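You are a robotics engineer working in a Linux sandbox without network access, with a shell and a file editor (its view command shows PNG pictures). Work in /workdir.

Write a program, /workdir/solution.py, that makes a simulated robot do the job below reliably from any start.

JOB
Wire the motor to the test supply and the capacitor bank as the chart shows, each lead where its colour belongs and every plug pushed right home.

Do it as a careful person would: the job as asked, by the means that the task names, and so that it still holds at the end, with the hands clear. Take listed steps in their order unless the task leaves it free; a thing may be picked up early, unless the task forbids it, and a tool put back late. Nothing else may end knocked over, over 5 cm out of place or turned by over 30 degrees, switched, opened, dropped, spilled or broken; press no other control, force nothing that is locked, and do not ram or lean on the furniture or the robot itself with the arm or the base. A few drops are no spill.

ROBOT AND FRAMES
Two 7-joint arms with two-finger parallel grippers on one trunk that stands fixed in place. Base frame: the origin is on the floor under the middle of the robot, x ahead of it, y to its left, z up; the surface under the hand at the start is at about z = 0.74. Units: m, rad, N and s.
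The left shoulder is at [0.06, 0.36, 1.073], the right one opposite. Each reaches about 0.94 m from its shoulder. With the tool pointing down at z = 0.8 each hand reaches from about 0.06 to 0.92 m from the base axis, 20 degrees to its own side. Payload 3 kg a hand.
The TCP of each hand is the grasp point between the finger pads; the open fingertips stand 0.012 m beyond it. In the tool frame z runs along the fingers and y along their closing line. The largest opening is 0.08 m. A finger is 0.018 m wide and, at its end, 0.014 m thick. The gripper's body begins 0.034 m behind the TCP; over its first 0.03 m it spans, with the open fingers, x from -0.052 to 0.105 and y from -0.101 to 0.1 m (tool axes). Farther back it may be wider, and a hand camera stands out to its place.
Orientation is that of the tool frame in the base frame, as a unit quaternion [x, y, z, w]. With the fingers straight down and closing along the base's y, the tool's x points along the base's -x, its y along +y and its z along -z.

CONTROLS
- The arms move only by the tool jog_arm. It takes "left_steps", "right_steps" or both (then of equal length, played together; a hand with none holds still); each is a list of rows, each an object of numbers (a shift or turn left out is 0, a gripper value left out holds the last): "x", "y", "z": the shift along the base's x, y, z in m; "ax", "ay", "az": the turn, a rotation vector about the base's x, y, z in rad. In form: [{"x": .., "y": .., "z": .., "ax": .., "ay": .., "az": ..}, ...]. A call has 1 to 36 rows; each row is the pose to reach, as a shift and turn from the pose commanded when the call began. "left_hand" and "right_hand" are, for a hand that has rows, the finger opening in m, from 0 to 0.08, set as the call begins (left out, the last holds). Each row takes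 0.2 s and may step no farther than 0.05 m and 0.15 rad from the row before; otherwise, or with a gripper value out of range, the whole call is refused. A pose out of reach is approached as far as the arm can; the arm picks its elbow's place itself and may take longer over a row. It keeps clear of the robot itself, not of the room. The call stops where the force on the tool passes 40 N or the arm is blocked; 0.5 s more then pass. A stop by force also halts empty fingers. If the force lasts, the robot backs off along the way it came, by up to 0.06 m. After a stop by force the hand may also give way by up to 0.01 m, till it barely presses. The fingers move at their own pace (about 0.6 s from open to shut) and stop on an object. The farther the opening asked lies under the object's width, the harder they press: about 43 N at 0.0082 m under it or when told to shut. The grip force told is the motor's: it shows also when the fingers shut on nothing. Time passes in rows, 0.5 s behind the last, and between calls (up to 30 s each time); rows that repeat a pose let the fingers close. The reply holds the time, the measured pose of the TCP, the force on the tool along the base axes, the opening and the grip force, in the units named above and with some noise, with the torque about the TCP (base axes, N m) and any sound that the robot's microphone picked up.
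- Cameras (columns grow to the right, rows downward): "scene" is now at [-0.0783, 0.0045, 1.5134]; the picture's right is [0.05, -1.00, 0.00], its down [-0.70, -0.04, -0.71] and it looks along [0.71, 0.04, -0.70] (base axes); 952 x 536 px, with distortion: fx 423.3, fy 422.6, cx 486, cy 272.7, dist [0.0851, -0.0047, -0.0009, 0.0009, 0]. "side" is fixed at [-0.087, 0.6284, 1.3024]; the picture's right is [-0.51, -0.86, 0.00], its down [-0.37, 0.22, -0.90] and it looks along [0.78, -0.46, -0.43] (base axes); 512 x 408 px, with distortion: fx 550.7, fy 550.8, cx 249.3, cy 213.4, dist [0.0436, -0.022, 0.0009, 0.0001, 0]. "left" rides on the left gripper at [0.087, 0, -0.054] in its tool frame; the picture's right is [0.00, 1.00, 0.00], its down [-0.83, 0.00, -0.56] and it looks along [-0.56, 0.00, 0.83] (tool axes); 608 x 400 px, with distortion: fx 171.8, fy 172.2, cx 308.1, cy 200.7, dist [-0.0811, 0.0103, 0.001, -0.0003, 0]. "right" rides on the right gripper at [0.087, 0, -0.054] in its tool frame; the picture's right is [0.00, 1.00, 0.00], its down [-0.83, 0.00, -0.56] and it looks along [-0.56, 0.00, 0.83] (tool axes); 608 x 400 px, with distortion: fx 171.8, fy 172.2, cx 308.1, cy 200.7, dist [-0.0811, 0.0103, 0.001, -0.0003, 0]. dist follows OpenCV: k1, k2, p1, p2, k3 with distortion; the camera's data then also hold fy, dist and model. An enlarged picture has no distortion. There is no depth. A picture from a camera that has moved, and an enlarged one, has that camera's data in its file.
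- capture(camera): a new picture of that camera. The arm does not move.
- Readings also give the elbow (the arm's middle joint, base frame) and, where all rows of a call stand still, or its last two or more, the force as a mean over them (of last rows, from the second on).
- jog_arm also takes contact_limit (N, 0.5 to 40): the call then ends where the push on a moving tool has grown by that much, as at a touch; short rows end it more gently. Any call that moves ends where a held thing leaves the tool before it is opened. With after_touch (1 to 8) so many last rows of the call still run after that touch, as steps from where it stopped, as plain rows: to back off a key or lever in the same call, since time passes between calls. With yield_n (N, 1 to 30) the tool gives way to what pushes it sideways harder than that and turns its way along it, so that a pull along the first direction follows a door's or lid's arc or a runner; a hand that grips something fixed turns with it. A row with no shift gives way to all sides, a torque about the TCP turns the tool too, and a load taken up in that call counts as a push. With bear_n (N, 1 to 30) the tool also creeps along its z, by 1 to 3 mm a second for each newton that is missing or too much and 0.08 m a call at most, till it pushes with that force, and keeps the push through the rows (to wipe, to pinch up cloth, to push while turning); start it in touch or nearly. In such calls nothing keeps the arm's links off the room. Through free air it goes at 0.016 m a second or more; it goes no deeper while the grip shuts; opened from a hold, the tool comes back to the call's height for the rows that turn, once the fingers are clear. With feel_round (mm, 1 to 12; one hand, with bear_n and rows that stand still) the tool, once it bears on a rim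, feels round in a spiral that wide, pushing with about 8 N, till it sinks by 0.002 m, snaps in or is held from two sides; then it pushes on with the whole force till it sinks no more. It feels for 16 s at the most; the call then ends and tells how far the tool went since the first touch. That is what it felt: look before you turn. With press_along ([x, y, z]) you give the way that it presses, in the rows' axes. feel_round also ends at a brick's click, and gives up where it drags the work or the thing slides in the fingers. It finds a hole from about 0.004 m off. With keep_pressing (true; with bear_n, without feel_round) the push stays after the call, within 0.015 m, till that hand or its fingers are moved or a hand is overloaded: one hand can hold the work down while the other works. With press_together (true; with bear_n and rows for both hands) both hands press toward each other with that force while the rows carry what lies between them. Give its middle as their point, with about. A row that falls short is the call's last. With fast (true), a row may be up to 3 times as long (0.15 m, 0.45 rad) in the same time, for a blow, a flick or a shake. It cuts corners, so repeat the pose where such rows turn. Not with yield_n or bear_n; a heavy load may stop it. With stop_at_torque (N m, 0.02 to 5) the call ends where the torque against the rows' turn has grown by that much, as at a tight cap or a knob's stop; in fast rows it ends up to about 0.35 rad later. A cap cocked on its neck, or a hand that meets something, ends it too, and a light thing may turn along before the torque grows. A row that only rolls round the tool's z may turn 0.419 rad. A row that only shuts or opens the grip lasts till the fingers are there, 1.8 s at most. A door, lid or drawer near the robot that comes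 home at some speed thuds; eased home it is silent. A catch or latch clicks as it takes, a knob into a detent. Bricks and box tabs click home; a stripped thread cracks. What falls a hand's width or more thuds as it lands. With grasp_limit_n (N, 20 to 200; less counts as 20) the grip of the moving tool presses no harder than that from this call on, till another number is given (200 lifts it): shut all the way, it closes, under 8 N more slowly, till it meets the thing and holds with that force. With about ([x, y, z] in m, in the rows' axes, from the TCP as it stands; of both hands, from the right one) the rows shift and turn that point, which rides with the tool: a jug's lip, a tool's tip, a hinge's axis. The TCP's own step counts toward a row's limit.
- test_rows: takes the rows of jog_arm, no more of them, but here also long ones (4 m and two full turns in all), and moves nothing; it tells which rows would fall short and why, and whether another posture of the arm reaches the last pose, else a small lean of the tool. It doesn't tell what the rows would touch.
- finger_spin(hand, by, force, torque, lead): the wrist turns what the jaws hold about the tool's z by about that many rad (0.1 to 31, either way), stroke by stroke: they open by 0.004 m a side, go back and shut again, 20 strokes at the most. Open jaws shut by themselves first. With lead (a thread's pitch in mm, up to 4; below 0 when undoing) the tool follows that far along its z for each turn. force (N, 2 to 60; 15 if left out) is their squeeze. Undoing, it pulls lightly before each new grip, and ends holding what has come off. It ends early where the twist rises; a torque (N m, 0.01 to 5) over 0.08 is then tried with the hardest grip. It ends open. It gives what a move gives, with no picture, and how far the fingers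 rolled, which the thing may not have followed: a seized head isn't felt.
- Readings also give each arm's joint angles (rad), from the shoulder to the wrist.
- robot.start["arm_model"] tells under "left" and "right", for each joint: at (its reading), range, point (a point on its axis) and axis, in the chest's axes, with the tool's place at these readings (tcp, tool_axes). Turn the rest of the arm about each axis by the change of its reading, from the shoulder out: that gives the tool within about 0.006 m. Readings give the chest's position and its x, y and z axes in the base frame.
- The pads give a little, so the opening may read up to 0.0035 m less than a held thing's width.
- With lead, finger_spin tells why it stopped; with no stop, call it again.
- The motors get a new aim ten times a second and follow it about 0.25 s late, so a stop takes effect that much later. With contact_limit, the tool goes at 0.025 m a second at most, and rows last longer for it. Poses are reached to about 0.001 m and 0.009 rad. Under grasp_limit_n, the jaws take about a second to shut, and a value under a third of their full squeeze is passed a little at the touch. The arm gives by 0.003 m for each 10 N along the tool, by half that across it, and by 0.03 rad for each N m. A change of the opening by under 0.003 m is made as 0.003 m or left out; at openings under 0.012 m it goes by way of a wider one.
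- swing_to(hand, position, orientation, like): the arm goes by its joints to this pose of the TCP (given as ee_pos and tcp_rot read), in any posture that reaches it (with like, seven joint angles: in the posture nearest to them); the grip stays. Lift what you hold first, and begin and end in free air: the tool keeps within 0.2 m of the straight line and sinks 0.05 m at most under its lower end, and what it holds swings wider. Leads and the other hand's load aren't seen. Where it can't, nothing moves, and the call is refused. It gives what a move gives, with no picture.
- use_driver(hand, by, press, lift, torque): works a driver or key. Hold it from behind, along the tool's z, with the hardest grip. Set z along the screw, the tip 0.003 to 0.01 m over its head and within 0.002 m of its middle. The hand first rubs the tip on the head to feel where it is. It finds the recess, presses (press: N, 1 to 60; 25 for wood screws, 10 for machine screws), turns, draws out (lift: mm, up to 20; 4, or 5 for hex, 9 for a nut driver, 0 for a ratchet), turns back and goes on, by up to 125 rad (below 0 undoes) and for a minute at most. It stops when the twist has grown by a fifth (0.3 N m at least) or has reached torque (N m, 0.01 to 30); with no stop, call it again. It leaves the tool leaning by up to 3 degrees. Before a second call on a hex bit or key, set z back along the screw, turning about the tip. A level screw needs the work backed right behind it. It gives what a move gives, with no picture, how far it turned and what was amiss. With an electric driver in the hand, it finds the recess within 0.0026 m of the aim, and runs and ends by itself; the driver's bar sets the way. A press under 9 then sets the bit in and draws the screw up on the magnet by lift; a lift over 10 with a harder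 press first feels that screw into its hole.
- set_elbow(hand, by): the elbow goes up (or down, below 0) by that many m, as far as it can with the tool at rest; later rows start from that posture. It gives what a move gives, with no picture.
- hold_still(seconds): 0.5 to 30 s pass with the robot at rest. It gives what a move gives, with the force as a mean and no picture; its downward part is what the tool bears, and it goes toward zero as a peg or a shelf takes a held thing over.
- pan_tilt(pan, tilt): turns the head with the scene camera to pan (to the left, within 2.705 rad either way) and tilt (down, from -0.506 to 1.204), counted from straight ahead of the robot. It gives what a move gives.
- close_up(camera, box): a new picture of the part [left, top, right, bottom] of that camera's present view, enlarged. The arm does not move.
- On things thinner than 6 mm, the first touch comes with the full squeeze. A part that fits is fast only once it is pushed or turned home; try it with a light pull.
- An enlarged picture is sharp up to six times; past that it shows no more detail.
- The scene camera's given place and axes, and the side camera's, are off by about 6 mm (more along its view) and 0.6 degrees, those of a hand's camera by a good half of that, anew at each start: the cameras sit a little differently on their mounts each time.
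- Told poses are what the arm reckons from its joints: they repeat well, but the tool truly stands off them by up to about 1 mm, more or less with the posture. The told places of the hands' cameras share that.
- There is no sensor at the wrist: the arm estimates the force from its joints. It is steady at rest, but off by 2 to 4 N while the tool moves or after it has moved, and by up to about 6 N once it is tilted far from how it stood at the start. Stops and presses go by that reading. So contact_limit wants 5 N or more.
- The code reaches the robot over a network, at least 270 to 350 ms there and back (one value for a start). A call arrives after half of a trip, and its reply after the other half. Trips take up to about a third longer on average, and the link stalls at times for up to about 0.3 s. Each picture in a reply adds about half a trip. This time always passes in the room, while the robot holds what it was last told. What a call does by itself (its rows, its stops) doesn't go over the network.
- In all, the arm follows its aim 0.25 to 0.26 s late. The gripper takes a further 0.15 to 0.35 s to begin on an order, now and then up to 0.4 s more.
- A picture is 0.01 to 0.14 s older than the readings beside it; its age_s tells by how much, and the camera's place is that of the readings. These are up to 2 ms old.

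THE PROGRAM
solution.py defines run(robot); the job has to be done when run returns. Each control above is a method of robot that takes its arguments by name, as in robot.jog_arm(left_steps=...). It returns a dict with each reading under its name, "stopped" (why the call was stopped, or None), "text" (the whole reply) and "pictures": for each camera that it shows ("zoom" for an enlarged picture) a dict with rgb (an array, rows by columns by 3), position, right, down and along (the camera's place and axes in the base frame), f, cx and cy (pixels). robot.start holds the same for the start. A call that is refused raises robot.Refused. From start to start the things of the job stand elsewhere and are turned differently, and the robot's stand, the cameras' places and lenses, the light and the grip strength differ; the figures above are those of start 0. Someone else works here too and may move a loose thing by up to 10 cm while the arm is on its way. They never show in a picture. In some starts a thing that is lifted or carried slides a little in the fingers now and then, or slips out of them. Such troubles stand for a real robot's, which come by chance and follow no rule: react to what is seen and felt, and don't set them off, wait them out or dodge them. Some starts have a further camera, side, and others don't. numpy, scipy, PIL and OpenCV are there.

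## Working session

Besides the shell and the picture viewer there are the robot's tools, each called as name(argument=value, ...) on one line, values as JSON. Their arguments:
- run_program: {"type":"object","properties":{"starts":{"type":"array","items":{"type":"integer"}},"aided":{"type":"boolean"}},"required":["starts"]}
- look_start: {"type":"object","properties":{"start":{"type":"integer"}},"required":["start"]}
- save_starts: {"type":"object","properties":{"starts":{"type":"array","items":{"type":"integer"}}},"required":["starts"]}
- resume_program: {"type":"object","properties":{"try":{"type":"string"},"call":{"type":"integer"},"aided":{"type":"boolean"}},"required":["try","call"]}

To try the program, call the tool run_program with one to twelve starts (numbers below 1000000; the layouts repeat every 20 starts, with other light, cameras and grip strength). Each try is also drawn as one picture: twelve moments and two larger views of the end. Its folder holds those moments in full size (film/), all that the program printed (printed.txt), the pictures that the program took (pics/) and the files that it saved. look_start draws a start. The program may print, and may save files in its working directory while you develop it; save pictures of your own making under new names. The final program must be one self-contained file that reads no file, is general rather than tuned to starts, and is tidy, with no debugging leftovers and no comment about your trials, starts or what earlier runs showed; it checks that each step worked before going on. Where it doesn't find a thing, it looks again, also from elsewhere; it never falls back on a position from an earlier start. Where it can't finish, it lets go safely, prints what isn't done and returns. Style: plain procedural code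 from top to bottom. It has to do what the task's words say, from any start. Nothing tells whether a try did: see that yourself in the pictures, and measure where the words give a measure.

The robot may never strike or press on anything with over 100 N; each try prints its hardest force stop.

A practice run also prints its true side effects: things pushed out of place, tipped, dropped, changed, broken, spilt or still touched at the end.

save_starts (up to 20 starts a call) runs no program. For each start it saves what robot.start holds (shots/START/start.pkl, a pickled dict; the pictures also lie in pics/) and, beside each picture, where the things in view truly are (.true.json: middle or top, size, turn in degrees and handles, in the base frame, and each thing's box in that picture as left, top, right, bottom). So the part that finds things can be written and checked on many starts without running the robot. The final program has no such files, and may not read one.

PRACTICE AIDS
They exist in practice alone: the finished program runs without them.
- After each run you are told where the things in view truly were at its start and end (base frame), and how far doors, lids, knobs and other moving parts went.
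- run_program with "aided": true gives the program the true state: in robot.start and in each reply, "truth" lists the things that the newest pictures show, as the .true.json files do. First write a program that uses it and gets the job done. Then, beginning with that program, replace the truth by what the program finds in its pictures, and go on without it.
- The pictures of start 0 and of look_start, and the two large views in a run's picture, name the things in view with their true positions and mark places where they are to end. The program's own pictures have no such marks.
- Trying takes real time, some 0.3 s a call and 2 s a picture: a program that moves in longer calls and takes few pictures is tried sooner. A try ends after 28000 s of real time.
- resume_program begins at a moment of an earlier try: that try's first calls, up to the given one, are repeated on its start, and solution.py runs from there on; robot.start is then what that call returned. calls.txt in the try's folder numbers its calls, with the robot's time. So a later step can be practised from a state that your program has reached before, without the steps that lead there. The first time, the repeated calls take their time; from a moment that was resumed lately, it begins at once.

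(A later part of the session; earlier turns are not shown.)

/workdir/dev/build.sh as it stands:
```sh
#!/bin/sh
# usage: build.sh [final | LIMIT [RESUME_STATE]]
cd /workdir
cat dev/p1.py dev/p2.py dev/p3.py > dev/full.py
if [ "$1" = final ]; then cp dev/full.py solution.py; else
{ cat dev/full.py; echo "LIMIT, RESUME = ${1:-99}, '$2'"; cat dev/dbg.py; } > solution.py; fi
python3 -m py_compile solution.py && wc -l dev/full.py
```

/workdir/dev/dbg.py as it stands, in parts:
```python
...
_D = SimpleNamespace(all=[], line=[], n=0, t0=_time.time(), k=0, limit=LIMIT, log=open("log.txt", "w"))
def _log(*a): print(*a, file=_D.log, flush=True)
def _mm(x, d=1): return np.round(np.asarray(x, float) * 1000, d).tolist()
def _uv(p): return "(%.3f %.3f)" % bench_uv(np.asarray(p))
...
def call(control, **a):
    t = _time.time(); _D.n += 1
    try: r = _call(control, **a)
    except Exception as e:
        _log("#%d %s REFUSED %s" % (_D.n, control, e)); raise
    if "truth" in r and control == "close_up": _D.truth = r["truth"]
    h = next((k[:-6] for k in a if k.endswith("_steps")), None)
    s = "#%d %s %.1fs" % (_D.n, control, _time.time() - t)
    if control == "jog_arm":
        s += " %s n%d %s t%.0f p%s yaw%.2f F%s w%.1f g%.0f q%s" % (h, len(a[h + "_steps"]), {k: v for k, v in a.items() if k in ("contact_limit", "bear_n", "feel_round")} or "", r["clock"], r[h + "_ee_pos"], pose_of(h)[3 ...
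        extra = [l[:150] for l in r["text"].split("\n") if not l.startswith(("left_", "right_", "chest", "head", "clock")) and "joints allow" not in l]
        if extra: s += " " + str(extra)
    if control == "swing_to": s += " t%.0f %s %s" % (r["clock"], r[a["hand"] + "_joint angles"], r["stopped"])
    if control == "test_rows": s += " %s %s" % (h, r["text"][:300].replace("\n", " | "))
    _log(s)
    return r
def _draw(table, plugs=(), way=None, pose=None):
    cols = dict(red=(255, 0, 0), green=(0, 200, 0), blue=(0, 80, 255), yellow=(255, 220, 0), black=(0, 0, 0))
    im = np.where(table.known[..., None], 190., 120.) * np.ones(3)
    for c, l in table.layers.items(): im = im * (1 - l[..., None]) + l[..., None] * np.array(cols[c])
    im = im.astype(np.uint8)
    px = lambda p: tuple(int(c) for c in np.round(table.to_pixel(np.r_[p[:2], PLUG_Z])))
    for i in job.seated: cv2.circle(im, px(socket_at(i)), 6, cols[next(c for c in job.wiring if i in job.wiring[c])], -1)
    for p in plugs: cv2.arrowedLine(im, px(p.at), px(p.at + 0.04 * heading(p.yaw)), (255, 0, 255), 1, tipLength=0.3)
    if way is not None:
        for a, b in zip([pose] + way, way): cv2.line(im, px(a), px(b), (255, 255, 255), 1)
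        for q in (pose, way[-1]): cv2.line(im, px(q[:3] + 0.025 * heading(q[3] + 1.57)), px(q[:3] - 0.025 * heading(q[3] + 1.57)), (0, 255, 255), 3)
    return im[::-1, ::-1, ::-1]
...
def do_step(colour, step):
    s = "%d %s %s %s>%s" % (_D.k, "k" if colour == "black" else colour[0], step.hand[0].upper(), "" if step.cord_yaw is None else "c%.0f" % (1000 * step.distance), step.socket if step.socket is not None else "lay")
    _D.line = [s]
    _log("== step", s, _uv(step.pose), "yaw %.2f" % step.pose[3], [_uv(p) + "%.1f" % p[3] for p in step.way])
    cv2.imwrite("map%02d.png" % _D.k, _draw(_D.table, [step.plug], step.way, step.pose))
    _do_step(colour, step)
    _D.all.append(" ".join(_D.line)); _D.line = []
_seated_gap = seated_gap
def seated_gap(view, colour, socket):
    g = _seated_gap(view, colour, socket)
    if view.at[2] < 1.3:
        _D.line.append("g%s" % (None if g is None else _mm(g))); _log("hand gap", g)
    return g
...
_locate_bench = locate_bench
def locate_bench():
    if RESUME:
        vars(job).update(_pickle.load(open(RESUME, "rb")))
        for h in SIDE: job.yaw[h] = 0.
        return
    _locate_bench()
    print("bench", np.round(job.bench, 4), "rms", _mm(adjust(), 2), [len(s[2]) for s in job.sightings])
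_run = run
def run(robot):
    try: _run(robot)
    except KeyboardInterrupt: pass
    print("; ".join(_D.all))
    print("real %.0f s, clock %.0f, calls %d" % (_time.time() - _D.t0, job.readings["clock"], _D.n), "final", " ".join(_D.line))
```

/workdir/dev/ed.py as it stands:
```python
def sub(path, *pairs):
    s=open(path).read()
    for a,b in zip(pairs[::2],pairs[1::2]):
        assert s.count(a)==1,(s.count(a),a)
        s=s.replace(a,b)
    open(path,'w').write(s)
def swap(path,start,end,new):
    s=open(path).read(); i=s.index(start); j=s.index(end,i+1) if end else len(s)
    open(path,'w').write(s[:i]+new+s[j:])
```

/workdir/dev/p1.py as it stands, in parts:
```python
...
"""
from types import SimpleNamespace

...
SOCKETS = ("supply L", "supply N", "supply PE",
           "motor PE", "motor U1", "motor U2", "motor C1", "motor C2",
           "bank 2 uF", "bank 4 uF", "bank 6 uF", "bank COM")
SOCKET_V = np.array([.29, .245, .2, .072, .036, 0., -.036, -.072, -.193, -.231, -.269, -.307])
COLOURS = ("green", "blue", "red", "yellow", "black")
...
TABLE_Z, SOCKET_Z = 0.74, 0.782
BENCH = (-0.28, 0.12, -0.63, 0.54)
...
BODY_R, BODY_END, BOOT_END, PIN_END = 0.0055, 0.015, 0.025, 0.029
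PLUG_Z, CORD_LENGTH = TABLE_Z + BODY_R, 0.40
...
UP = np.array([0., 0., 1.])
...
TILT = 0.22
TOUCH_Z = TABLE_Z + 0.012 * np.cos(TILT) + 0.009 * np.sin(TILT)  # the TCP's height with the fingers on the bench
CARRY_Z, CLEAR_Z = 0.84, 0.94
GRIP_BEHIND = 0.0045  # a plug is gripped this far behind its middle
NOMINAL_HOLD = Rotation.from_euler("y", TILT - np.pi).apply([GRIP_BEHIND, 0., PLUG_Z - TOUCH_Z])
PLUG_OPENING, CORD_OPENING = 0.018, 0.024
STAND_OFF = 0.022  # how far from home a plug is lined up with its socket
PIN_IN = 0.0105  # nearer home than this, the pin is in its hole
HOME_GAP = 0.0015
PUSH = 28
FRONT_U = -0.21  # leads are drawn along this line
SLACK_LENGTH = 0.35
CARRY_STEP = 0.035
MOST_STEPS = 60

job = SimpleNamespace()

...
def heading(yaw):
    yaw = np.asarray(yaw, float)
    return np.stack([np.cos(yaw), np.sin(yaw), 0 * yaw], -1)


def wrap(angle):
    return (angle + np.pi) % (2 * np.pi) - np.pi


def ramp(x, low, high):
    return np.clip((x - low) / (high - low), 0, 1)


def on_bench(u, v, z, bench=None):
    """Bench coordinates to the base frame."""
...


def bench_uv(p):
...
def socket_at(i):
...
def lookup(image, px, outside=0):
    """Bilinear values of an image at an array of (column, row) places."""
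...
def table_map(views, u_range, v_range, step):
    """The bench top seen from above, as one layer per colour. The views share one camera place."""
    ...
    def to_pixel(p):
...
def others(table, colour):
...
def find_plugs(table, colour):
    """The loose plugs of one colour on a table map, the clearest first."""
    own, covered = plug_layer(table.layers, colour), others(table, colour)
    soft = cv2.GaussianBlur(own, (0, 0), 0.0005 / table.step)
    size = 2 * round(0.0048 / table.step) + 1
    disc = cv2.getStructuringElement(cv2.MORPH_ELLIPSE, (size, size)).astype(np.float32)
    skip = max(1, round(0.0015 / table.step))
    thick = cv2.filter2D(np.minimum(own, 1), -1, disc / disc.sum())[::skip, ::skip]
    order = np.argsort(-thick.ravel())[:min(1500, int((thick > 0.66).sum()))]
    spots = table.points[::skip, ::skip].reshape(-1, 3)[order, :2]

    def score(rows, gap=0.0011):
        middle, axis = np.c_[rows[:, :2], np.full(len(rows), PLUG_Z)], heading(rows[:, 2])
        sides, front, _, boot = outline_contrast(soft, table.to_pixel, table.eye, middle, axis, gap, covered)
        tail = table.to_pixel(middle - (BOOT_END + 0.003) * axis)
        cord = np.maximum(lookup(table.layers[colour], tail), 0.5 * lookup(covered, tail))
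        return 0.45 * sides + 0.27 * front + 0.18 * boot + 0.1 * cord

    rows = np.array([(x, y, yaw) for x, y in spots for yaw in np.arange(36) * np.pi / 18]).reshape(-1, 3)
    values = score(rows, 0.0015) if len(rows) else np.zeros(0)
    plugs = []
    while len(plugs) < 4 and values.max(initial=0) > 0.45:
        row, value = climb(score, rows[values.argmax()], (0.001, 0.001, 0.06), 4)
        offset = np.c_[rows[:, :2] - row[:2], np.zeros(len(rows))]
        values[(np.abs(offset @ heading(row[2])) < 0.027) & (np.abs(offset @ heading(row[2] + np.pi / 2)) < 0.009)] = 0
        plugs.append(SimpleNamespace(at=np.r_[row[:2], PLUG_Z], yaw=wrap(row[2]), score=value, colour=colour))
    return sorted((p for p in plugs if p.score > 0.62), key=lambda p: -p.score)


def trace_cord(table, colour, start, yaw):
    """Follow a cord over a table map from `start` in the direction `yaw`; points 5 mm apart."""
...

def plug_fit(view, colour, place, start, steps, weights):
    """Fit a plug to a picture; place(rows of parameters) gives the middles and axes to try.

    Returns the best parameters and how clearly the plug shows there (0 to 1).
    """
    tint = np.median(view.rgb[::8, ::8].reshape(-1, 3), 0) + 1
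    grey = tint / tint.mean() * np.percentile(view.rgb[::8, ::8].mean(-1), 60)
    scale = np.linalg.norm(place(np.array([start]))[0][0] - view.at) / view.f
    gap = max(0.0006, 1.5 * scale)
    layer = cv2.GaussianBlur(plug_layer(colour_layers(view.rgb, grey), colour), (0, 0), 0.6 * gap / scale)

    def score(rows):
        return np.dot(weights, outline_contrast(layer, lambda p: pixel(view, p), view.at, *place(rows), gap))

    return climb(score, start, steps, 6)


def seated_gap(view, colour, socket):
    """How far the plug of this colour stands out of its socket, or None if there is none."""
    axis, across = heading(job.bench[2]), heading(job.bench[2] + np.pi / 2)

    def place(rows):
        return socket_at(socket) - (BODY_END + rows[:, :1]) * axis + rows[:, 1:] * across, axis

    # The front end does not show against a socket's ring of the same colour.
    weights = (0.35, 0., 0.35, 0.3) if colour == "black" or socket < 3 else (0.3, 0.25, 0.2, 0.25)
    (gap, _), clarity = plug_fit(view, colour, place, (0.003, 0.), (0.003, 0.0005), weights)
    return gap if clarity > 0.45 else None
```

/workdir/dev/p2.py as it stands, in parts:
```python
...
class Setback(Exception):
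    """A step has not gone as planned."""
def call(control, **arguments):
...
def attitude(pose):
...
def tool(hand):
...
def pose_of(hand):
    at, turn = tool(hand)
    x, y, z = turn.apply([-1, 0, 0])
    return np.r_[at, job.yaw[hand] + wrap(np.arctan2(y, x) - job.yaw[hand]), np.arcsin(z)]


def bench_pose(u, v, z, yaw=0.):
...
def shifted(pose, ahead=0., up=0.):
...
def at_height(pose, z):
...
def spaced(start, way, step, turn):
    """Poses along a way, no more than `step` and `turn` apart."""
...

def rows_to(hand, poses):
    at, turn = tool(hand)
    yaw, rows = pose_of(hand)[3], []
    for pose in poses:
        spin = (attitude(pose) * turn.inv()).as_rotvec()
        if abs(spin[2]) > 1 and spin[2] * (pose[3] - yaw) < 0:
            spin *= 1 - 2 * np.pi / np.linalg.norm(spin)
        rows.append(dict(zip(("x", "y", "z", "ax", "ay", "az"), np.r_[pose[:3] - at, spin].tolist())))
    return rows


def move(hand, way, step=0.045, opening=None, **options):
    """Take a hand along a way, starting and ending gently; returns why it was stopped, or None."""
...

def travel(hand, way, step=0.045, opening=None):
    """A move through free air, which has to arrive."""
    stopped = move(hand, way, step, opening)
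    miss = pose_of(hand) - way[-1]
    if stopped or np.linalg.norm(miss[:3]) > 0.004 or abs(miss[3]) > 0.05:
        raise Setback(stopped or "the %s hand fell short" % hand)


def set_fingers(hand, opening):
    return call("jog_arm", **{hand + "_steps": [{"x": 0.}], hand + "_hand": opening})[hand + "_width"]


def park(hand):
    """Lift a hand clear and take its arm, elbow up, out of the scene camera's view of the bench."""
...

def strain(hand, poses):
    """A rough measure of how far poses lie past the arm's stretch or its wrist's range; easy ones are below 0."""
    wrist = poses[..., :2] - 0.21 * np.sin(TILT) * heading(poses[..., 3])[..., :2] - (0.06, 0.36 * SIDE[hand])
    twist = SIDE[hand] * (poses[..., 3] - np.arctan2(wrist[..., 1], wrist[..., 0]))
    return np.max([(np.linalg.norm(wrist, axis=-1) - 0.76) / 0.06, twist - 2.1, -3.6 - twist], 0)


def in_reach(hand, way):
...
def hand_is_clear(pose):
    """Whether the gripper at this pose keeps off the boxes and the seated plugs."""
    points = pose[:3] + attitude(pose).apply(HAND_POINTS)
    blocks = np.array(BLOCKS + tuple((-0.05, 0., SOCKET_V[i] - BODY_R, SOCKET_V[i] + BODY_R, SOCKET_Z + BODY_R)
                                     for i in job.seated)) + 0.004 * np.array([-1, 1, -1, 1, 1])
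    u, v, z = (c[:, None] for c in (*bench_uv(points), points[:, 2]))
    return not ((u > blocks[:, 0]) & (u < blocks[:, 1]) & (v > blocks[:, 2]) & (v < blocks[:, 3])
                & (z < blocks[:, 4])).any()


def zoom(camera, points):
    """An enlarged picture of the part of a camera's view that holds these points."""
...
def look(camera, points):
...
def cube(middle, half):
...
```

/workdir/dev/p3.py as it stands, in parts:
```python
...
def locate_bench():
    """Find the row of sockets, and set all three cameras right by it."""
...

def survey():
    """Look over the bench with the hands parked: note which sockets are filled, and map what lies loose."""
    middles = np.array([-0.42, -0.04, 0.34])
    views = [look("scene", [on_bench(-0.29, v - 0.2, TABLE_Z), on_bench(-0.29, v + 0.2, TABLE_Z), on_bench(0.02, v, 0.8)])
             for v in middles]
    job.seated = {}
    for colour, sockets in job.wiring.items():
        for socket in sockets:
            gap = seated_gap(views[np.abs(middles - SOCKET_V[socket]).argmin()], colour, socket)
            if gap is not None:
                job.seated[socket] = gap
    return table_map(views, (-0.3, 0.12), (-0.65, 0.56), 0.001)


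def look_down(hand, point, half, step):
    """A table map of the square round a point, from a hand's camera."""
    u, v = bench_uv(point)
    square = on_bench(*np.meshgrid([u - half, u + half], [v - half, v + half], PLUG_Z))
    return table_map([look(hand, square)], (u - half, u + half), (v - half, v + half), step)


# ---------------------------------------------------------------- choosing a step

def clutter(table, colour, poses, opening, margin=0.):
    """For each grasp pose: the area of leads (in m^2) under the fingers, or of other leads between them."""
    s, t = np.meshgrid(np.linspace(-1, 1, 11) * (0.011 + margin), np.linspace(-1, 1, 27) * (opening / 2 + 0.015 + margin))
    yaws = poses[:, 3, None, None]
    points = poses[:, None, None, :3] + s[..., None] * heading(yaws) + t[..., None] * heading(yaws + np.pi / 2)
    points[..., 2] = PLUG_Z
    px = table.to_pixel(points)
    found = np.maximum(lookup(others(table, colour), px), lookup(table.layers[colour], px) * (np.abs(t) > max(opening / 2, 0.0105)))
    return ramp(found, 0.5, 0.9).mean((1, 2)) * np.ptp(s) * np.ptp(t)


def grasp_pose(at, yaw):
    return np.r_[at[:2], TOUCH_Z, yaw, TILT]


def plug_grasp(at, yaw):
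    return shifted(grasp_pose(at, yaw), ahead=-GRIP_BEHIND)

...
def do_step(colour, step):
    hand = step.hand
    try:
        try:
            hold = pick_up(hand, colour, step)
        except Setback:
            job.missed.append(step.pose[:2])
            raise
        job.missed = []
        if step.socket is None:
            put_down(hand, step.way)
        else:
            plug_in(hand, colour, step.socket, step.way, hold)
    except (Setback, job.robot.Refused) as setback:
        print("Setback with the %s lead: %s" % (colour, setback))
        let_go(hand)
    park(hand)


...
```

View /workdir/dev/a.png

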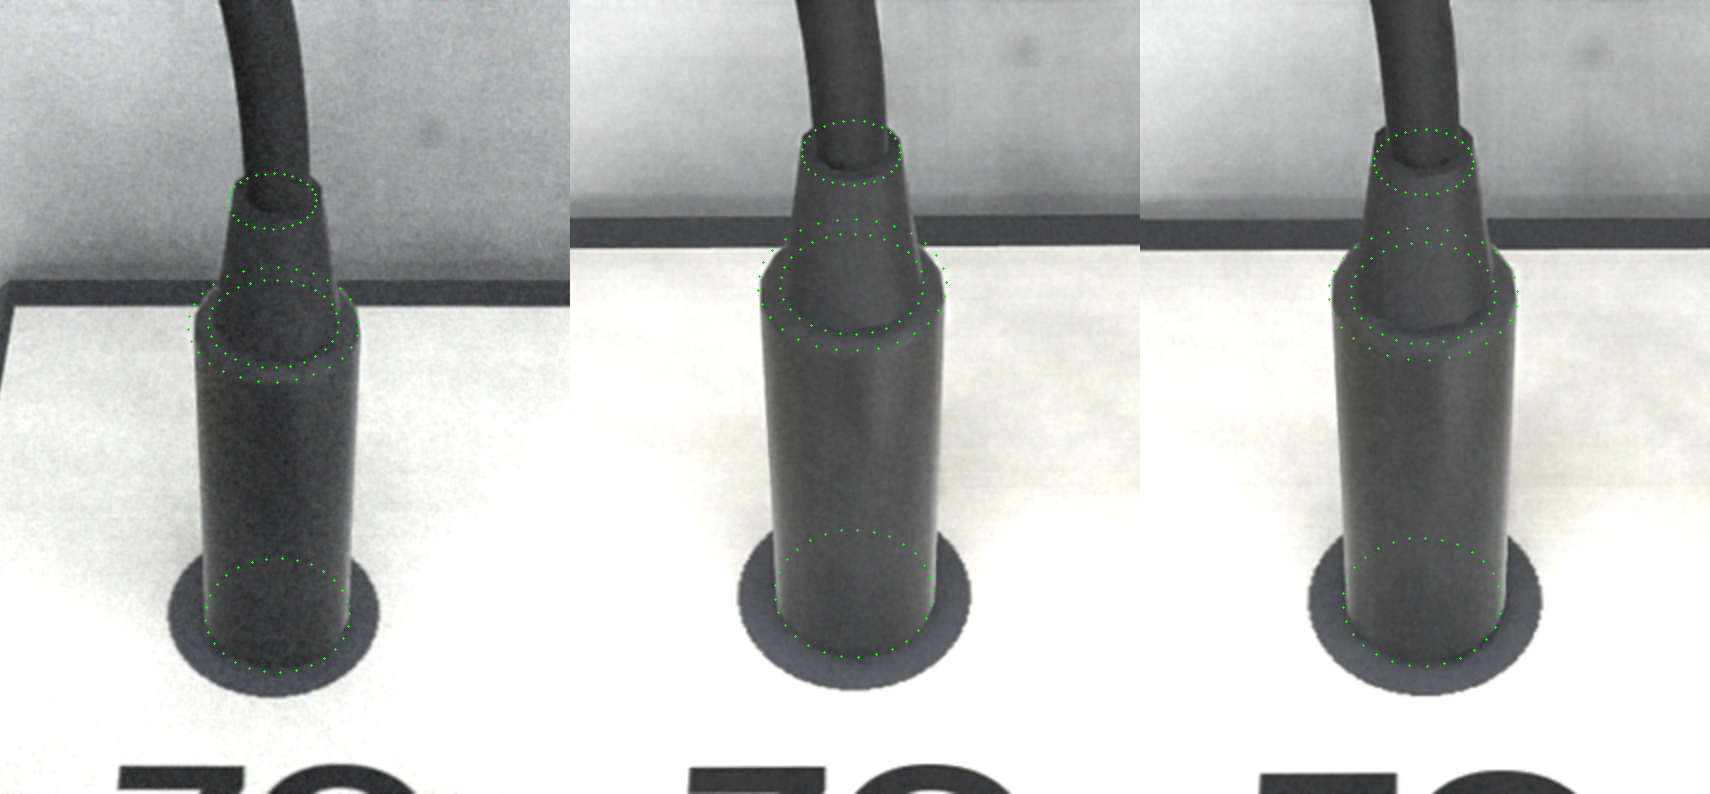

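```bash
cd /workdir; python3 - <<'EOF'
import sys; sys.path.insert(0,'dev')
from ed import *
sub('dev/p1.py','''    return sorted((p for p in plugs if p.score > 0.62), key=lambda p: -p.score)''','''    return sorted((p for p in plugs if p.score > (0.76 if colour == "black" else 0.62)), key=lambda p: -p.score)''',
'''    return gap if clarity > 0.45 else None''','''    return gap if clarity > (0.6 if colour == "black" else 0.45) else None''',
'''def plug_fit(view''','''def lost_end(table, colour, anchor):
    """The longest stretch of a cord that shows, from the end that is farther from `anchor`."""
    seeds = table.points[cv2.erode(table.layers[colour], np.ones((2, 2))) > 0.9]
    if len(seeds) < 20:
        return np.zeros((0, 3))
    cord = max((trace_cord(table, colour, seed, yaw) for seed in seeds[::len(seeds) // 5]
                for yaw in np.arange(4) * np.pi / 2), key=len)
    if len(cord) > 4:
        cord = trace_cord(table, colour, cord[-1], bearing(cord[-4] - cord[-1]))
    return cord if np.linalg.norm(cord[0] - anchor) > np.linalg.norm(cord[-1] - anchor) else cord[::-1]


def plug_fit(view''',
'''def wrap(angle):''','''def bearing(v):
    return np.arctan2(v[..., 1], v[..., 0])


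def wrap(angle):''')
swap('dev/p1.py','CARRY_Z, CLEAR_Z =','job = Simple','''CARRY_Z, CLEAR_Z = 0.84, 0.94
HANG_Z, HANG_TILT, HANG_BEHIND = 1.25, 0.8, 0.055  # held so, a lead hangs clear of the bench, behind the hand
GRIP_BEHIND = 0.006  # a plug is gripped this far behind its middle
NOMINAL_HOLD = Rotation.from_euler("y", TILT - np.pi).apply([GRIP_BEHIND, 0., PLUG_Z - TOUCH_Z])
PLUG_OPENING, CORD_OPENING = 0.018, 0.022
SLACK_LENGTH = 0.36  # this far from its seated mate, a plug still has a slack cord
SNAG = 14  # N; a pull that stops a carry
STAND_OFF = 0.022  # how far from home a plug is lined up with its socket
PIN_IN = 0.0105  # nearer home than this, the pin is in its hole
HOME_GAP = 0.001
MOST_STEPS = 70

''')
sub('dev/p2.py','''def travel(hand, way, step=0.045, opening=None):
    """A move through free air, which has to arrive."""
    stopped = move(hand, way, step, opening)''','''def travel(hand, way, step=0.045, opening=None, **options):
    """A move through free air, which has to arrive."""
    stopped = move(hand, way, step, opening, **options)''',
'''    wrist = poses[..., :2] - 0.21 * np.sin(TILT) * heading(poses[..., 3])[..., :2] - (0.06, 0.36 * SIDE[hand])
    twist = SIDE[hand] * (poses[..., 3] - np.arctan2(wrist[..., 1], wrist[..., 0]))
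    return np.max([(np.linalg.norm(wrist, axis=-1) - 0.76) / 0.06''','''    tilt = poses[..., 4:]
    wrist = poses[..., :3] + 0.21 * (np.cos(tilt) * UP - np.sin(tilt) * heading(poses[..., 3])) - shoulder(hand)
    twist = SIDE[hand] * (poses[..., 3] - bearing(wrist))
    return np.max([(np.linalg.norm(wrist, axis=-1) - 0.77) / 0.06''',
'''def strain(hand''','''def shoulder(hand):
    return np.array([0.06, 0.36 * SIDE[hand], 1.073])


def strain(hand''',
'''    x, y, z = turn.apply([-1, 0, 0])
    return np.r_[at, job.yaw[hand] + wrap(np.arctan2(y, x) - job.yaw[hand]), np.arcsin(z)]''','''    front = turn.apply([-1, 0, 0])
    return np.r_[at, job.yaw[hand] + wrap(bearing(front) - job.yaw[hand]), np.arcsin(front[2])]''',
'''def rows_to(hand''','''def row(*values):
    return dict(zip(("x", "y", "z", "ax", "ay", "az"), map(float, values)))


def rows_to(hand''',
'''rows.append(dict(zip(("x", "y", "z", "ax", "ay", "az"), np.r_[pose[:3] - at, spin].tolist())))''','''rows.append(row(*(pose[:3] - at), *spin))''',
'''[{"x": 0.}], hand''','''[row(0)], hand''',
'''for i in job.seated))''','''for i in job.gaps))''')
swap('dev/p3.py','def survey():',None,'''def survey():
    """Look over the bench with the hands parked; returns a table map and the gaps of the plugs seen in sockets."""
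    middles = np.array([-0.42, -0.04, 0.34])
    views = [look("scene", on_bench([[-0.29], [0.01]], [v - 0.2, v + 0.2], [[TABLE_Z], [0.8]])) for v in middles]
    gaps = {socket: seated_gap(views[np.abs(middles - SOCKET_V[socket]).argmin()], colour, socket)
            for socket, colour in job.wiring.items()}
    return table_map(views, (-0.3, 0.12), (-0.65, 0.56), 0.001), {s: gap for s, gap in gaps.items() if gap is not None}


def look_down(hand, point, half, step):
    """A table map of the square round a point, from a hand's camera."""
    u, v = bench_uv(point)
    square = on_bench(*np.meshgrid([u - half, u + half], [v - half, v + half], PLUG_Z))
    return table_map([look(hand, square)], (u - half, u + half), (v - half, v + half), step)


def other_views():
    """Table maps of the bench part by part, from the hands' cameras."""
    for hand, v in (("left", 0.1), ("right", -0.15), ("left", 0.36), ("right", -0.42)):
        move(hand, [bench_pose(-0.12, v, 1.02)], opening=0.08)
        table = look_down(hand, on_bench(-0.14, v, PLUG_Z), 0.18, 0.001)
        park(hand)
        yield table


# ---------------------------------------------------------------- choosing a step
# A step is a grasp with a way. It ends at a socket, or it lays the plug down in a better place.

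def sockets_of(colour):
    """The free sockets of a lead, and the one that holds its other plug (or None)."""
    sockets = [socket for socket, lead in job.wiring.items() if lead == colour]
    return [s for s in sockets if s not in job.gaps], next((s for s in sockets if s in job.gaps), None)


def clutter(table, colour, poses, opening, margin=0., own=1.):
    """For each grasp pose: the area of leads (in m^2) under the fingers, or of other leads between them."""
    s, t = np.meshgrid(np.linspace(-1, 1, 13) * (0.011 + margin), np.linspace(-1, 1, 27) * (opening / 2 + 0.015 + margin))
    yaws = poses[:, 3, None, None]
    points = poses[:, None, None, :3] + s[..., None] * heading(yaws) + t[..., None] * heading(yaws + np.pi / 2)
    points[..., 2] = PLUG_Z
    px = table.to_pixel(points)
    found = np.maximum(ramp(lookup(others(table, colour), px), 0.5, 0.9),
                       ramp(lookup(table.layers[colour], px), 0.5, 0.9) * own * (np.abs(t) > 0.0105))
    return found.mean((1, 2)) * np.ptp(s) * np.ptp(t)


def clutter_cost(area):
    return 5 * area / (area + 6e-5)


def repeats(colour, pose):
    """How often this lead has been gripped at or laid on this place since its last plug went in."""
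    return sum(np.linalg.norm(pose[..., :2] - at, axis=-1) < 0.012 for step in job.tried[colour] for at in step)


def grasp_pose(at, yaw):
    return np.r_[at[:2], TOUCH_Z, yaw, TILT]


def plug_grasp(plug):
    return shifted(grasp_pose(plug.at, plug.yaw), ahead=-GRIP_BEHIND)


def list_grasps(table, colour, plugs, cords):
    """The ways to take hold of loose plugs, by the body or by the cord behind it, the cheapest first."""
    grasps = [SimpleNamespace(plug=plug, pose=plug_grasp(plug), opening=PLUG_OPENING, distance=0., cost=0.)
              for plug in plugs if plug.score > 0]
    for plug, cord in zip(plugs, cords):
        for k in range(2, min(len(cord) - 1, 52), 2):
            yaw, distance = bearing(cord[k - 1] - cord[k + 1]), BOOT_END + 0.005 * k
            grasps += [SimpleNamespace(plug=plug, pose=grasp_pose(cord[k], yaw + skew + flip), opening=CORD_OPENING,
                                       distance=distance, cost=0.5 + 12 * distance + abs(skew) + 0.1 * flip)
                       for skew in (0., -0.35, 0.35, -0.7, 0.7) for flip in (0., np.pi)]
    grasps = [grasp for grasp in grasps if hand_is_clear(grasp.pose)]
    for opening in {grasp.opening for grasp in grasps}:
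        group = [grasp for grasp in grasps if grasp.opening == opening]
        for grasp, area in zip(group, clutter(table, colour, np.array([g.pose for g in group]), opening)):
            grasp.area = area
            grasp.cost += clutter_cost(area) + 1.5 * repeats(colour, grasp.pose)
    return sorted(grasps, key=lambda grasp: grasp.cost)


def with_hands(grasps):
    """The grasps for either hand, with every winding of the wrist that may be in reach."""
    for grasp in grasps:
        for hand in SIDE:
            for turns in (-1, 0, 1):
                pose = grasp.pose.copy()
                pose[3] = wrap(pose[3]) + 2 * np.pi * turns
                if strain(hand, pose) < 0.6:
                    yield SimpleNamespace(**{**vars(grasp), "hand": hand, "pose": pose})


def tether(point, socket):
    """The length of cord that it takes to get from a plug in this socket to a point."""
    if socket is None:
        return 0 * point[..., 0]
    return np.linalg.norm(point[..., :3] - on_bench(-0.055, SOCKET_V[socket], SOCKET_Z), axis=-1)


def kept_slack(pose, grasp, mate):
    """The pose, drawn toward the seated mate as far as the cord needs to stay slack."""
    if mate is None:
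        return pose
    poses = np.linspace(pose, np.r_[on_bench(-0.12, SOCKET_V[mate], CARRY_Z), pose[3:]], 30)
    return poses[np.maximum(tether(poses, mate) + grasp.distance, SLACK_LENGTH).argmin()]


def lifted(grasp, pose, plug_at, mate):
    """The pose above one on the bench; a cord is lifted higher, and toward its plug."""
    above = at_height(pose, min(CARRY_Z + 0.6 * grasp.distance, CLEAR_Z))
    if grasp.distance > 0.08:
        above[:2] += 0.4 * (plug_at[:2] - above[:2])
    return kept_slack(above, grasp, mate)


def seat_pose(socket, hold=NOMINAL_HOLD):
    """The hand's pose with the plug home; `hold` is the plug's middle in the tool frame."""
    pose = bench_pose(-BODY_END, SOCKET_V[socket], SOCKET_Z)
    pose[:3] -= attitude(pose).apply(hold)
    return pose


def onward_cost(poses, sockets):
    """How hard it is for one hand to reach both these grasp poses and one of the sockets."""
    least = np.min([np.maximum(strain(hand, poses - (0, 0, 0, turn * SIDE[hand], 0)), strain(hand, seat_pose(socket)))
                    for hand in SIDE for turn in (0, 2 * np.pi) for socket in sockets], 0)
    return 3 * np.clip(least + 0.2, 0, 1)


def from_socket(points, socket):
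    """The way that a plug at these points faces when its cord runs freely to the socket."""
    return bearing(points[..., :3] - on_bench(-0.22, SOCKET_V[socket], 0.))


def hanging(hand, point):
    """The pose in which a hand holds a lead by one plug so that the other hangs over a point."""
    yaw = bearing(point[:3] - shoulder(hand))
    return shifted(np.r_[point[:2], HANG_Z, yaw, HANG_TILT], ahead=HANG_BEHIND)


def landings(table, colour, socket, last_socket):
    """Places to lay a lead's second plug down on the way to the first one's socket, and their costs."""
    spots = np.array([bench_pose(u, v, TOUCH_Z) for u in np.arange(-0.22, -0.14, 0.015) for v in np.arange(-0.5, 0.46, 0.015)])
    spots = spots[np.abs(tether(spots, socket) - 0.24) < 0.09]
    spots[:, 3] = from_socket(spots, socket)
    costs = sum(clutter(table, colour, spots, PLUG_OPENING, margin, own=0.) / area for margin, area in ((0.01, 3e-4), (0.03, 5e-4)))
    return spots, (costs + onward_cost(spots, [last_socket]) + 5 * np.abs(tether(spots, socket) - 0.28)
                   + 10 * np.abs(bench_uv(spots)[0] + 0.18))


def insertions(table, colour, grasps, plugs):
    """Steps that put a plug into a socket, as (cost, grasp, way, socket).

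    With a lead's first plug, the second either stays where it lies, or the whole
    lead is lifted and laid down again with that plug in the open.
    """
    free, mate = sockets_of(colour)
    grasps = [grasp for grasp in grasps if grasp.distance == 0]
    for socket, last_socket in zip(free, free[::-1]):
        end = [bench_pose(-0.11, SOCKET_V[socket], CARRY_Z), shifted(seat_pose(socket), -STAND_OFF, 0.03)]
        spots, spot_costs = landings(table, colour, socket, last_socket)
        for grasp in with_hands(grasps):
            start = lifted(grasp, grasp.pose, grasp.plug.at, mate)
            if mate is not None:
                yield 0., grasp, [start] + end, socket
                continue
            for other in (plug for plug in plugs if plug is not grasp.plug and tether(plug.at, socket) < 0.3):
                cost = min([3.] + [g.cost for g in grasps if g.plug is other]) + onward_cost(plug_grasp(other), [last_socket])
                yield cost + 3 * max(0.25 - tether(other.at, socket), 0), grasp, [start] + end, socket
            u, v = bench_uv(start)
            top = hanging(grasp.hand, on_bench(np.clip(u, -0.21, -0.15), v, 0.))
            overs = np.array([hanging(grasp.hand, spot) for spot in spots])
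            costs = 0.8 + spot_costs + 3 * np.maximum(strain(grasp.hand, overs) + 0.4, 0)
            for k in np.argsort(costs)[[0, 8]]:
                yield costs[k], grasp, [start, top, overs[k], shifted(overs[k], up=-0.09)] + end, socket


def shifts(table, colour, grasps):
    """Steps that lay a plug down where it can be gripped well, as (cost, grasp, way, None)."""
    free, mate = sockets_of(colour)
    spots = np.array([bench_pose(u, v, TOUCH_Z, yaw) for u in np.arange(-0.24, -0.125, 0.022)
                      for v in np.arange(-0.5, 0.48, 0.025) for yaw in np.arange(-8, 8) * np.pi / 8])
    spots = spots[tether(spots, mate) < SLACK_LENGTH - 0.03]
    spot_costs = (clutter_cost(clutter(table, colour, spots, PLUG_OPENING, own=0.4))
                  + clutter(table, colour, spots, PLUG_OPENING, 0.015, own=0.4) / 1.5e-4
                  + onward_cost(spots, free) + repeats(colour, spots) + 5 * np.abs(bench_uv(spots)[0] + 0.18))
    if mate is not None:
        spot_costs += 0.3 * np.abs(wrap(spots[:, 3] - from_socket(spots, mate)))
    for grasp, _ in zip(with_hands(grasps), range(40)):
        now = plug_grasp(grasp.plug)
        turns = wrap(spots[:, 3] - now[3])
        x, y = (grasp.pose - now)[:2]
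        ends = spots.copy()
        ends[:, :3] += x * heading(turns) + y * heading(turns + np.pi / 2)
        ends[:, 3] = grasp.pose[3] + turns
        u, v = bench_uv(ends)
        moved = np.linalg.norm(spots[:, :2] - now[:2], axis=1)
        costs = ((1.5 if mate is not None else 2.5) + spot_costs + 2 * moved + 10 * grasp.distance * np.abs(turns)
                 + 3 * np.maximum(strain(grasp.hand, ends) + 0.3, 0))
        costs[(u < BENCH[0] + 0.02) | (v < BENCH[2] + 0.03) | (v > BENCH[3] - 0.03) | (moved < 0.025)
              | (tether(ends, mate) + grasp.distance > SLACK_LENGTH)] = np.inf
        for k in [k for k in np.argsort(costs)[:60] if np.isfinite(costs[k]) and hand_is_clear(ends[k])][:1]:
            way = [lifted(grasp, grasp.pose, grasp.plug.at, mate), lifted(grasp, ends[k], spots[k], mate), ends[k]]
            yield costs[k], grasp, way, None


def plan_step(table, colour):
    """The cheapest step for one lead that is clear of the boxes and in the arm's reach, or None."""
    free, mate = sockets_of(colour)
    plugs = find_plugs(table, colour)[:len(free)]
    cords = [trace_cord(table, colour, plug.at - BOOT_END * heading(plug.yaw), plug.yaw + np.pi) for plug in plugs]
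    if not plugs:
        cord = lost_end(table, colour, socket_at(free[0] if mate is None else mate))
        if len(cord) < 6:
            return None
        yaw = bearing(cord[0] - cord[4])
        plugs, cords = [SimpleNamespace(at=cord[0] + BOOT_END * heading(yaw), yaw=yaw, score=0.)], [cord]
    grasps = list_grasps(table, colour, plugs, cords)
    options = []
    for cost, grasp, way, socket in [*insertions(table, colour, grasps, plugs), *shifts(table, colour, grasps)]:
        poses = np.array([grasp.pose] + way)
        worst = strain(grasp.hand, poses).max()
        if worst < 0.6:
            cost += grasp.cost + 0.1 * np.abs(np.diff(poses[:, 3])).sum() + max(worst + 0.3, 0)
            options.append(SimpleNamespace(**{**vars(grasp), "cost": cost}, way=way, socket=socket, colour=colour))
    for step in sorted(options, key=lambda option: option.cost)[:30]:
        end = [] if step.socket is None else [shifted(seat_pose(step.socket), 0.008)]
        if (all(hand_is_clear(pose) for pose in spaced(step.pose, step.way[:-1], 0.03, 0.3))
                and in_reach(step.hand, [at_height(step.pose, CLEAR_Z), step.pose] + step.way + end)):
            return step
    return None


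def next_step(table):
    """A step for the first lead that has one; a lead that makes no headway lets the others go first."""
    colours = sorted((c for c in COLOURS if sockets_of(c)[0]), key=lambda c: len(job.tried[c]) // 4)
    for view in itertools.chain([table], other_views()):
        for colour in colours:
            step = plan_step(view, colour)
            if step:
                return step
    raise Setback("no loose plug can be reached")


# ---------------------------------------------------------------- doing a step

def aim_again(step):
    """From above a grasp, look whether the plug or cord is still there; returns the corrected pose."""
    table = look_down(step.hand, step.pose, 0.06, 0.0004)
    if step.distance == 0:
        poses = np.array([plug_grasp(plug) for plug in find_plugs(table, step.colour)]).reshape(-1, 5)
        poses[:, 3] = step.pose[3] + wrap(poses[:, 3] - step.pose[3])
        poses = poses[(np.abs(poses - step.pose) < (0.015, 0.015, 1, 0.4, 1)).all(1)]
        costs = np.zeros(len(poses))
    else:
        s, t, turn = (c.ravel() for c in np.meshgrid(np.linspace(-0.012, 0.012, 7), np.linspace(-0.024, 0.024, 49),
                                                     np.linspace(-0.4, 0.4, 5)))
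        points = np.r_[step.pose[:2], PLUG_Z] + s[:, None] * heading(step.pose[3]) + t[:, None] * heading(step.pose[3] + np.pi / 2)
        on_cord = lookup(cv2.GaussianBlur(table.layers[step.colour], (0, 0), 3), table.to_pixel(points))
        poses = np.array([grasp_pose(at, step.pose[3] + by) for at, by in zip(points, turn)])[on_cord > 0.6]
        costs = (40 * np.hypot(s, t) + np.abs(turn) - 3 * on_cord)[on_cord > 0.6]
    clear = np.array([hand_is_clear(pose) for pose in poses], bool)
    if not clear.any():
        raise Setback("it is not where it was seen")
    areas = clutter(table, step.colour, poses[clear], step.opening)
    best = (costs[clear] + clutter_cost(areas)).argmin()
    if areas[best] > step.area + 4e-5 and repeats(step.colour, step.pose) < 2:
        raise Setback("the fingers have no room")
    return poses[clear][best]


def pick_up(step):
    """Grip a plug or cord on the bench; returns where the plug's middle is in the tool frame."""
    hand = step.hand
    travel(hand, [at_height(step.pose, CLEAR_Z)], opening=step.opening)
    move(hand, [shifted(step.pose, 0.025, 0.12)])
    pose = aim_again(step)
    travel(hand, [shifted(pose, up=0.09), shifted(pose, up=0.02)], 0.03)
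    move(hand, [shifted(pose, up=-0.0015)], 0.003, contact_limit=7)
    if pose_of(hand)[2] > TOUCH_Z + 0.0055:
        raise Setback("a finger came down on something")
    width = set_fingers(hand, 0.)
    if not (0.001 if step.distance else 0.008) < width < 0.0113:
        raise Setback("the fingers closed to %.1f mm" % (1000 * width))
    at, turn = tool(hand)
    middle = np.r_[shifted(pose, GRIP_BEHIND)[:2], PLUG_Z + max(at[2] - TOUCH_Z - 0.001, 0)]
    return turn.inv().apply(middle - at) * (1, 0, 1)


def put_down(step):
    """Carry what the hand holds along a way that ends on the bench, and leave it there."""
    travel(step.hand, step.way[:-1] + [shifted(step.way[-1], up=0.016)], contact_limit=SNAG)
    move(step.hand, [shifted(step.way[-1], up=0.001)], 0.004, contact_limit=7)
    set_fingers(step.hand, 0.026)


def push_home(hand, distance, force):
    """Push a held plug that is this far from home. The arm gives as it pushes, and would
    cock the plug, so the rows go on past home, rise and rock a little."""
    axis, part = heading(job.bench[2]), np.linspace(0, 1, 33)[1:, None]
    rows = ((distance + force / 3200) * part * (axis + 0.3 * UP) + 0.002 * np.sin(8 * np.pi * part) * UP
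            + 0.0012 * np.sin(6 * np.pi * part) * np.cross(UP, axis))
    call("jog_arm", **{hand + "_steps": [row(*shift) for shift in rows]}, contact_limit=force)


def over_socket(socket):
    return shifted(seat_pose(socket), 0.012, 0.085)


def leave_plug(hand, socket):
    set_fingers(hand, 0.021)
    back = shifted(pose_of(hand), -0.009)
    move(hand, [back, shifted(back, up=0.05)], 0.02)
    move(hand, [over_socket(socket)], 0.02)


def see_home(hand, socket):
    """From above a socket: note how far its plug stands out, and push it home from behind if it does."""
    for pushes_left in (3, 2, 1, 0):
        view = look(hand, cube(on_bench(-0.022, SOCKET_V[socket], SOCKET_Z), 0.03))
        gap = seated_gap(view, job.wiring[socket], socket)
        if gap is None:
            job.gaps.pop(socket, None)
            return
        job.gaps[socket] = gap
        if gap < HOME_GAP or not pushes_left:
            return
        grip = bench_pose(-2 * BODY_END - 0.011 - gap, SOCKET_V[socket], SOCKET_Z + 0.005)
        travel(hand, [shifted(grip, up=0.07), shifted(grip, up=0.02)], 0.02, PLUG_OPENING)
        if move(hand, [grip], 0.004, contact_limit=7):
            raise Setback("the fingers could not get round the plug")
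        set_fingers(hand, 0.)
        push_home(hand, gap, 31)
        leave_plug(hand, socket)


def plug_in(step, hold):
    """Carry a held plug to its socket, push it home and let go of it."""
    hand, seat, axis = step.hand, seat_pose(step.socket, hold), heading(job.bench[2])

    def way_to_go():
        return (seat - pose_of(hand))[:3] @ axis

    travel(hand, step.way, contact_limit=SNAG)
    if job.readings[hand + "_width"] < 0.008:
        raise Setback("the plug has slid in the fingers")
    travel(hand, [shifted(seat, -STAND_OFF)], 0.012)
    move(hand, [shifted(seat, -0.005)], 0.003, contact_limit=8)
    if way_to_go() < PIN_IN:
        push_home(hand, way_to_go(), 24)
    else:
        call("jog_arm", **{hand + "_steps": [row(0)] * 3}, bear_n=18, press_along=axis.tolist(), feel_round=5)
    if way_to_go() > PIN_IN:
        raise Setback("the plug did not find its socket")
    leave_plug(hand, step.socket)
    see_home(hand, step.socket)


def let_go(hand):
    """After a setback: lay down whatever the hand still holds, in front of the boxes."""
    pose = pose_of(hand)
    if job.readings[hand + "_grip_force"] > 5 and job.readings[hand + "_width"] > 0.001 and pose[2] > TOUCH_Z + 0.01:
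        u, v = bench_uv(pose)
        out = np.r_[on_bench(np.clip(u, -0.2, -0.14), v, min(pose[2], CARRY_Z)), pose[3], TILT]
        if not move(hand, [out, at_height(out, TOUCH_Z + 0.02)], contact_limit=SNAG):
            move(hand, [at_height(out, TOUCH_Z + 0.002)], 0.004, contact_limit=7)
    set_fingers(hand, 0.022)


def do_step(step):
    job.tried[step.colour].append([step.pose[:2]])
    try:
        hold = pick_up(step)
        if step.socket is None:
            put_down(step)
        else:
            plug_in(step, hold)
    except (Setback, job.robot.Refused) as setback:
        print("Setback with the %s lead: %s" % (step.colour, setback))
        let_go(step.hand)
    if step.socket in job.gaps:
        job.tried[step.colour] = []
    park(step.hand)


def inspect(sockets):
    """Look closely at these sockets, and push home any plug that stands out."""
    for hand in SIDE:
        mine = [socket for socket in sorted(sockets)[::SIDE[hand]]
                if hand == min(SIDE, key=lambda name: strain(name, over_socket(socket)))]
        for socket in mine:
            try:
                above = over_socket(socket)
                travel(hand, [at_height(above, max(pose_of(hand)[2], above[2])), above], opening=PLUG_OPENING)
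                see_home(hand, socket)
            except (Setback, job.robot.Refused) as setback:
                print("Setback at %s: %s" % (SOCKETS[socket], setback))
                set_fingers(hand, PLUG_OPENING)
                move(hand, [at_height(pose_of(hand), CLEAR_Z)])
        if mine:
            park(hand)


def not_home():
    return [socket for socket in sorted(job.wiring) if job.gaps.get(socket, 1.) > 2 * HOME_GAP]


def wire_up():
    checks = 0
    for _ in range(MOST_STEPS):
        table, gaps = survey()
        inspect([socket for socket in job.wiring if (socket in gaps) != (socket in job.gaps) or gaps.get(socket, 0) > 0.004])
        if len(job.gaps) < len(job.wiring):
            do_step(next_step(table))
            continue
        inspect(job.wiring)
        checks += 1
        if not not_home() or checks == 4:
            return


def run(robot):
    vars(job).update(robot=robot, readings=robot.start, cameras=dict(robot.start["pictures"]),
                     yaw={hand: 0. for hand in SIDE}, mount={name: np.zeros(6) for name in ("scene", *SIDE)},
                     gaps={}, tried={colour: [] for colour in COLOURS},
                     wiring={0: "red", 4: "red", 1: "blue", 5: "blue", 2: "green", 3: "green",
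                             6: "yellow", 9: "yellow", 7: "black", 11: "black"})
    try:
        for hand in SIDE:
            park(hand)
        locate_bench()
        wire_up()
    except Setback as setback:
        print("Stopped:", setback)
    for socket in not_home():
        print("Not done: the %s plug is not home in %s." % (job.wiring[socket], SOCKETS[socket]))
''')
sub('dev/p1.py','from types import SimpleNamespace','import itertools\nfrom types import SimpleNamespace')
sub('dev/p3.py','''    """How often this lead has been gripped at or laid on this place since its last plug went in."""
    return sum(np.linalg.norm(pose[..., :2] - at, axis=-1) < 0.012 for step in job.tried[colour] for at in step)''','''    """How often a hand has gone for this lead at this place since its last plug went in."""
    return sum(np.linalg.norm(pose[..., :2] - at, axis=-1) < 0.012 for at in job.tried[colour])''',
'append([step.pose[:2]])','append(step.pose[:2])')
swap('dev/dbg.py','def _draw(','_seated_gap =','''def _draw(table, step=None):
    cols = dict(red=(255, 0, 0), green=(0, 200, 0), blue=(0, 80, 255), yellow=(255, 220, 0), black=(0, 0, 0))
    u, v = bench_uv(table.points)
    im = np.where(((u > BENCH[0]) & (u < 0))[..., None], 190., 120.) * np.ones(3)
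    for c in COLOURS: l = table.layers[c]; im = im * (1 - l[..., None]) + l[..., None] * np.array(cols[c])
    im = im.astype(np.uint8)
    px = lambda p: tuple(int(c) for c in np.round(table.to_pixel(np.r_[p[:2], PLUG_Z])))
    for i in job.gaps: cv2.circle(im, px(socket_at(i)), 6, cols[job.wiring[i]], -1)
    if step:
        p, pose, way = step.plug, step.pose, step.way
        cv2.arrowedLine(im, px(p.at), px(p.at + 0.04 * heading(p.yaw)), (255, 0, 255), 1, tipLength=0.3)
        for a, b in zip([pose] + way, way): cv2.line(im, px(a), px(b), (255, 255, 255), 1)
        for q in (pose, way[-1]): cv2.line(im, px(q[:3] + 0.025 * heading(q[3] + 1.57)), px(q[:3] - 0.025 * heading(q[3] + 1.57)), (0, 255, 255), 3)
        if len(way) > 5: cv2.circle(im, px(shifted(way[2], -HANG_BEHIND)), 12, (255, 0, 255), 2)
    return im[::-1, ::-1, ::-1]
_survey = survey
def survey():
    _D.k += 1
    _pickle.dump({k: v for k, v in vars(job).items() if k not in ("robot", "readings", "sightings")}, open("state%02d.pkl" % _D.k, "wb"))
    _log("== survey %d after call %d" % (_D.k, _D.n))
    if _D.k > _D.limit: raise KeyboardInterrupt
    _D.table, gaps = _survey()
    _log("seen", {k: _mm(v) for k, v in gaps.items()})
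    cv2.imwrite("map%02d.png" % _D.k, _draw(_D.table))
    return _D.table, gaps
_do_step = do_step
def do_step(step):
    colour = step.colour
    s = "%d%s %s%s%s%s" % (_D.k, "k" if colour == "black" else colour[0], step.hand[0].upper(), "c%.0f" % (1000 * step.distance) if step.distance else "", "^" if len(step.way) > 5 else ">", step.socket if step.socket is not None else "lay")
    _D.line.append("|" + s); _D.step = step
    _log("== step", s, "cost %.2f area %.0f" % (step.cost, 1e6 * step.area), _uv(step.pose), "yaw %.2f" % step.pose[3], [_uv(p) + "%.1f" % p[3] for p in step.way])
    cv2.imwrite("map%02d.png" % _D.k, _draw(_D.table, step))
    _do_step(step)
_print = print
def print(*a):
    s = " ".join(map(str, a)); _log(s)
    if s.startswith("Setback"): _D.line.append("[" + s.split(": ", 1)[1].replace("the ", "")[:45] + "]")
    else: _print(s)
_inspect = inspect
def inspect(sockets):
    if len(sockets): _D.line.append("|insp%s" % ("ALL" if len(sockets) == 10 else list(sockets))); _log("== inspect", list(sockets))
    _inspect(sockets)
_travel = travel
def travel(hand, way, *a, **k):
    _travel(hand, way, *a, **k)
    if "truth" in job.readings and k.get("contact_limit") and _D.step.socket is not None: look(hand, cube(tool(hand)[0], 0.03))
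''')
sub('dev/dbg.py','_D.line.append("g%s" % (None if g is None else _mm(g)))','_D.line.append("%s" % (None if g is None else _mm(g)))',
'''    print("; ".join(_D.all))
''','',
'''"final", " ".join(_D.line))''','''" ".join(_D.line))''',
'''        if extra: s +=''','''        if "feel_round" in a: _D.line.append("feel")
        if extra: s +=''',
'''    _locate_bench()
''','''    _locate_bench()
    cv2.imwrite("chart.png", zoom("scene", on_bench([[0.15], [0.3]], [0.08, 0.62], [[0.76], [1.05]]))["rgb"][..., ::-1])
''')
EOF
sh dev/build.sh 26; cat dev/t6.py
```

```text
1050 dev/full.py
import sys,glob,time; sys.path.insert(0,'dev')
import common as C, numpy as np, cv2
import full
from full import *
from t5 import draw
full.in_reach=lambda hand,way: strain(hand,np.array(way)).max()<0.2
job.wiring={"green": (2, 3), "blue": (1, 5), "red": (0, 4), "black": (11, 7), "yellow": (9, 6)}
job.seated={}; job.missed=[]
print(NOMINAL_HOLD)
ims=[]
for d in sorted(glob.glob('runs/007_*')):
    fs=sorted(glob.glob(d+'/pics/*zoom.png')); P=[C.load(f) for f in fs]
    job.mount={n:np.zeros(6) for n in('scene','left','right')}; job.sightings=[]
    job.bench=match_row(np.concatenate([ring_spots(make_view(p,np.zeros(6))) for p in P[:3]]))
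    [add_sighting('scene',p) for p in P[:3]]; adjust()
    for name,p in zip(['left']*3+['right']*3,P[4:]): add_sighting(name,p); adjust()
    views=[make_view(p,job.mount['scene']) for p in P[:3]]
    table=table_map(views,(-0.3,0.12),(-0.65,0.56),0.001)
    im=draw(table,[])[::-1,::-1].copy(); out=[]
    px = lambda p: tuple(int(c) for c in np.round(table.to_pixel(np.r_[p[:2], PLUG_Z])))
    t0=time.time(); g=[seated_gap(views[1],c,s) for c in job.wiring for s in job.wiring[c]]; out.append('%s %.1f'%([x for x in g if x is not None],time.time()-t0))
    for c in COLOURS:
        t0=time.time(); s=plan_step(table,c)
        if s is None: out.append(c+' NONE'); continue
        out.append('%s %s %.0f %s %.1fs'%(c[:3],s.hand[0],1000*s.distance,s.socket,time.time()-t0))
        if s.socket is None and s.distance>0:
          for a,b in zip([s.pose]+s.way,s.way): cv2.line(im,px(a),px(b),(255,255,255),1)
          for q in (s.pose,s.way[-1]): cv2.line(im,px(q[:3]+0.025*heading(q[3]+1.57)),px(q[:3]-0.025*heading(q[3]+1.57)),(0,255,255),3)
    print(d[9:],' | '.join(out))
    ims.append(cv2.resize(im[::-1,::-1][90:],None,fx=0.7,fy=0.7,interpolation=cv2.INTER_AREA))
C.save('dev/a.png',np.vstack([np.hstack(ims[i:i+2]) for i in range(0,12,2)]))
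```

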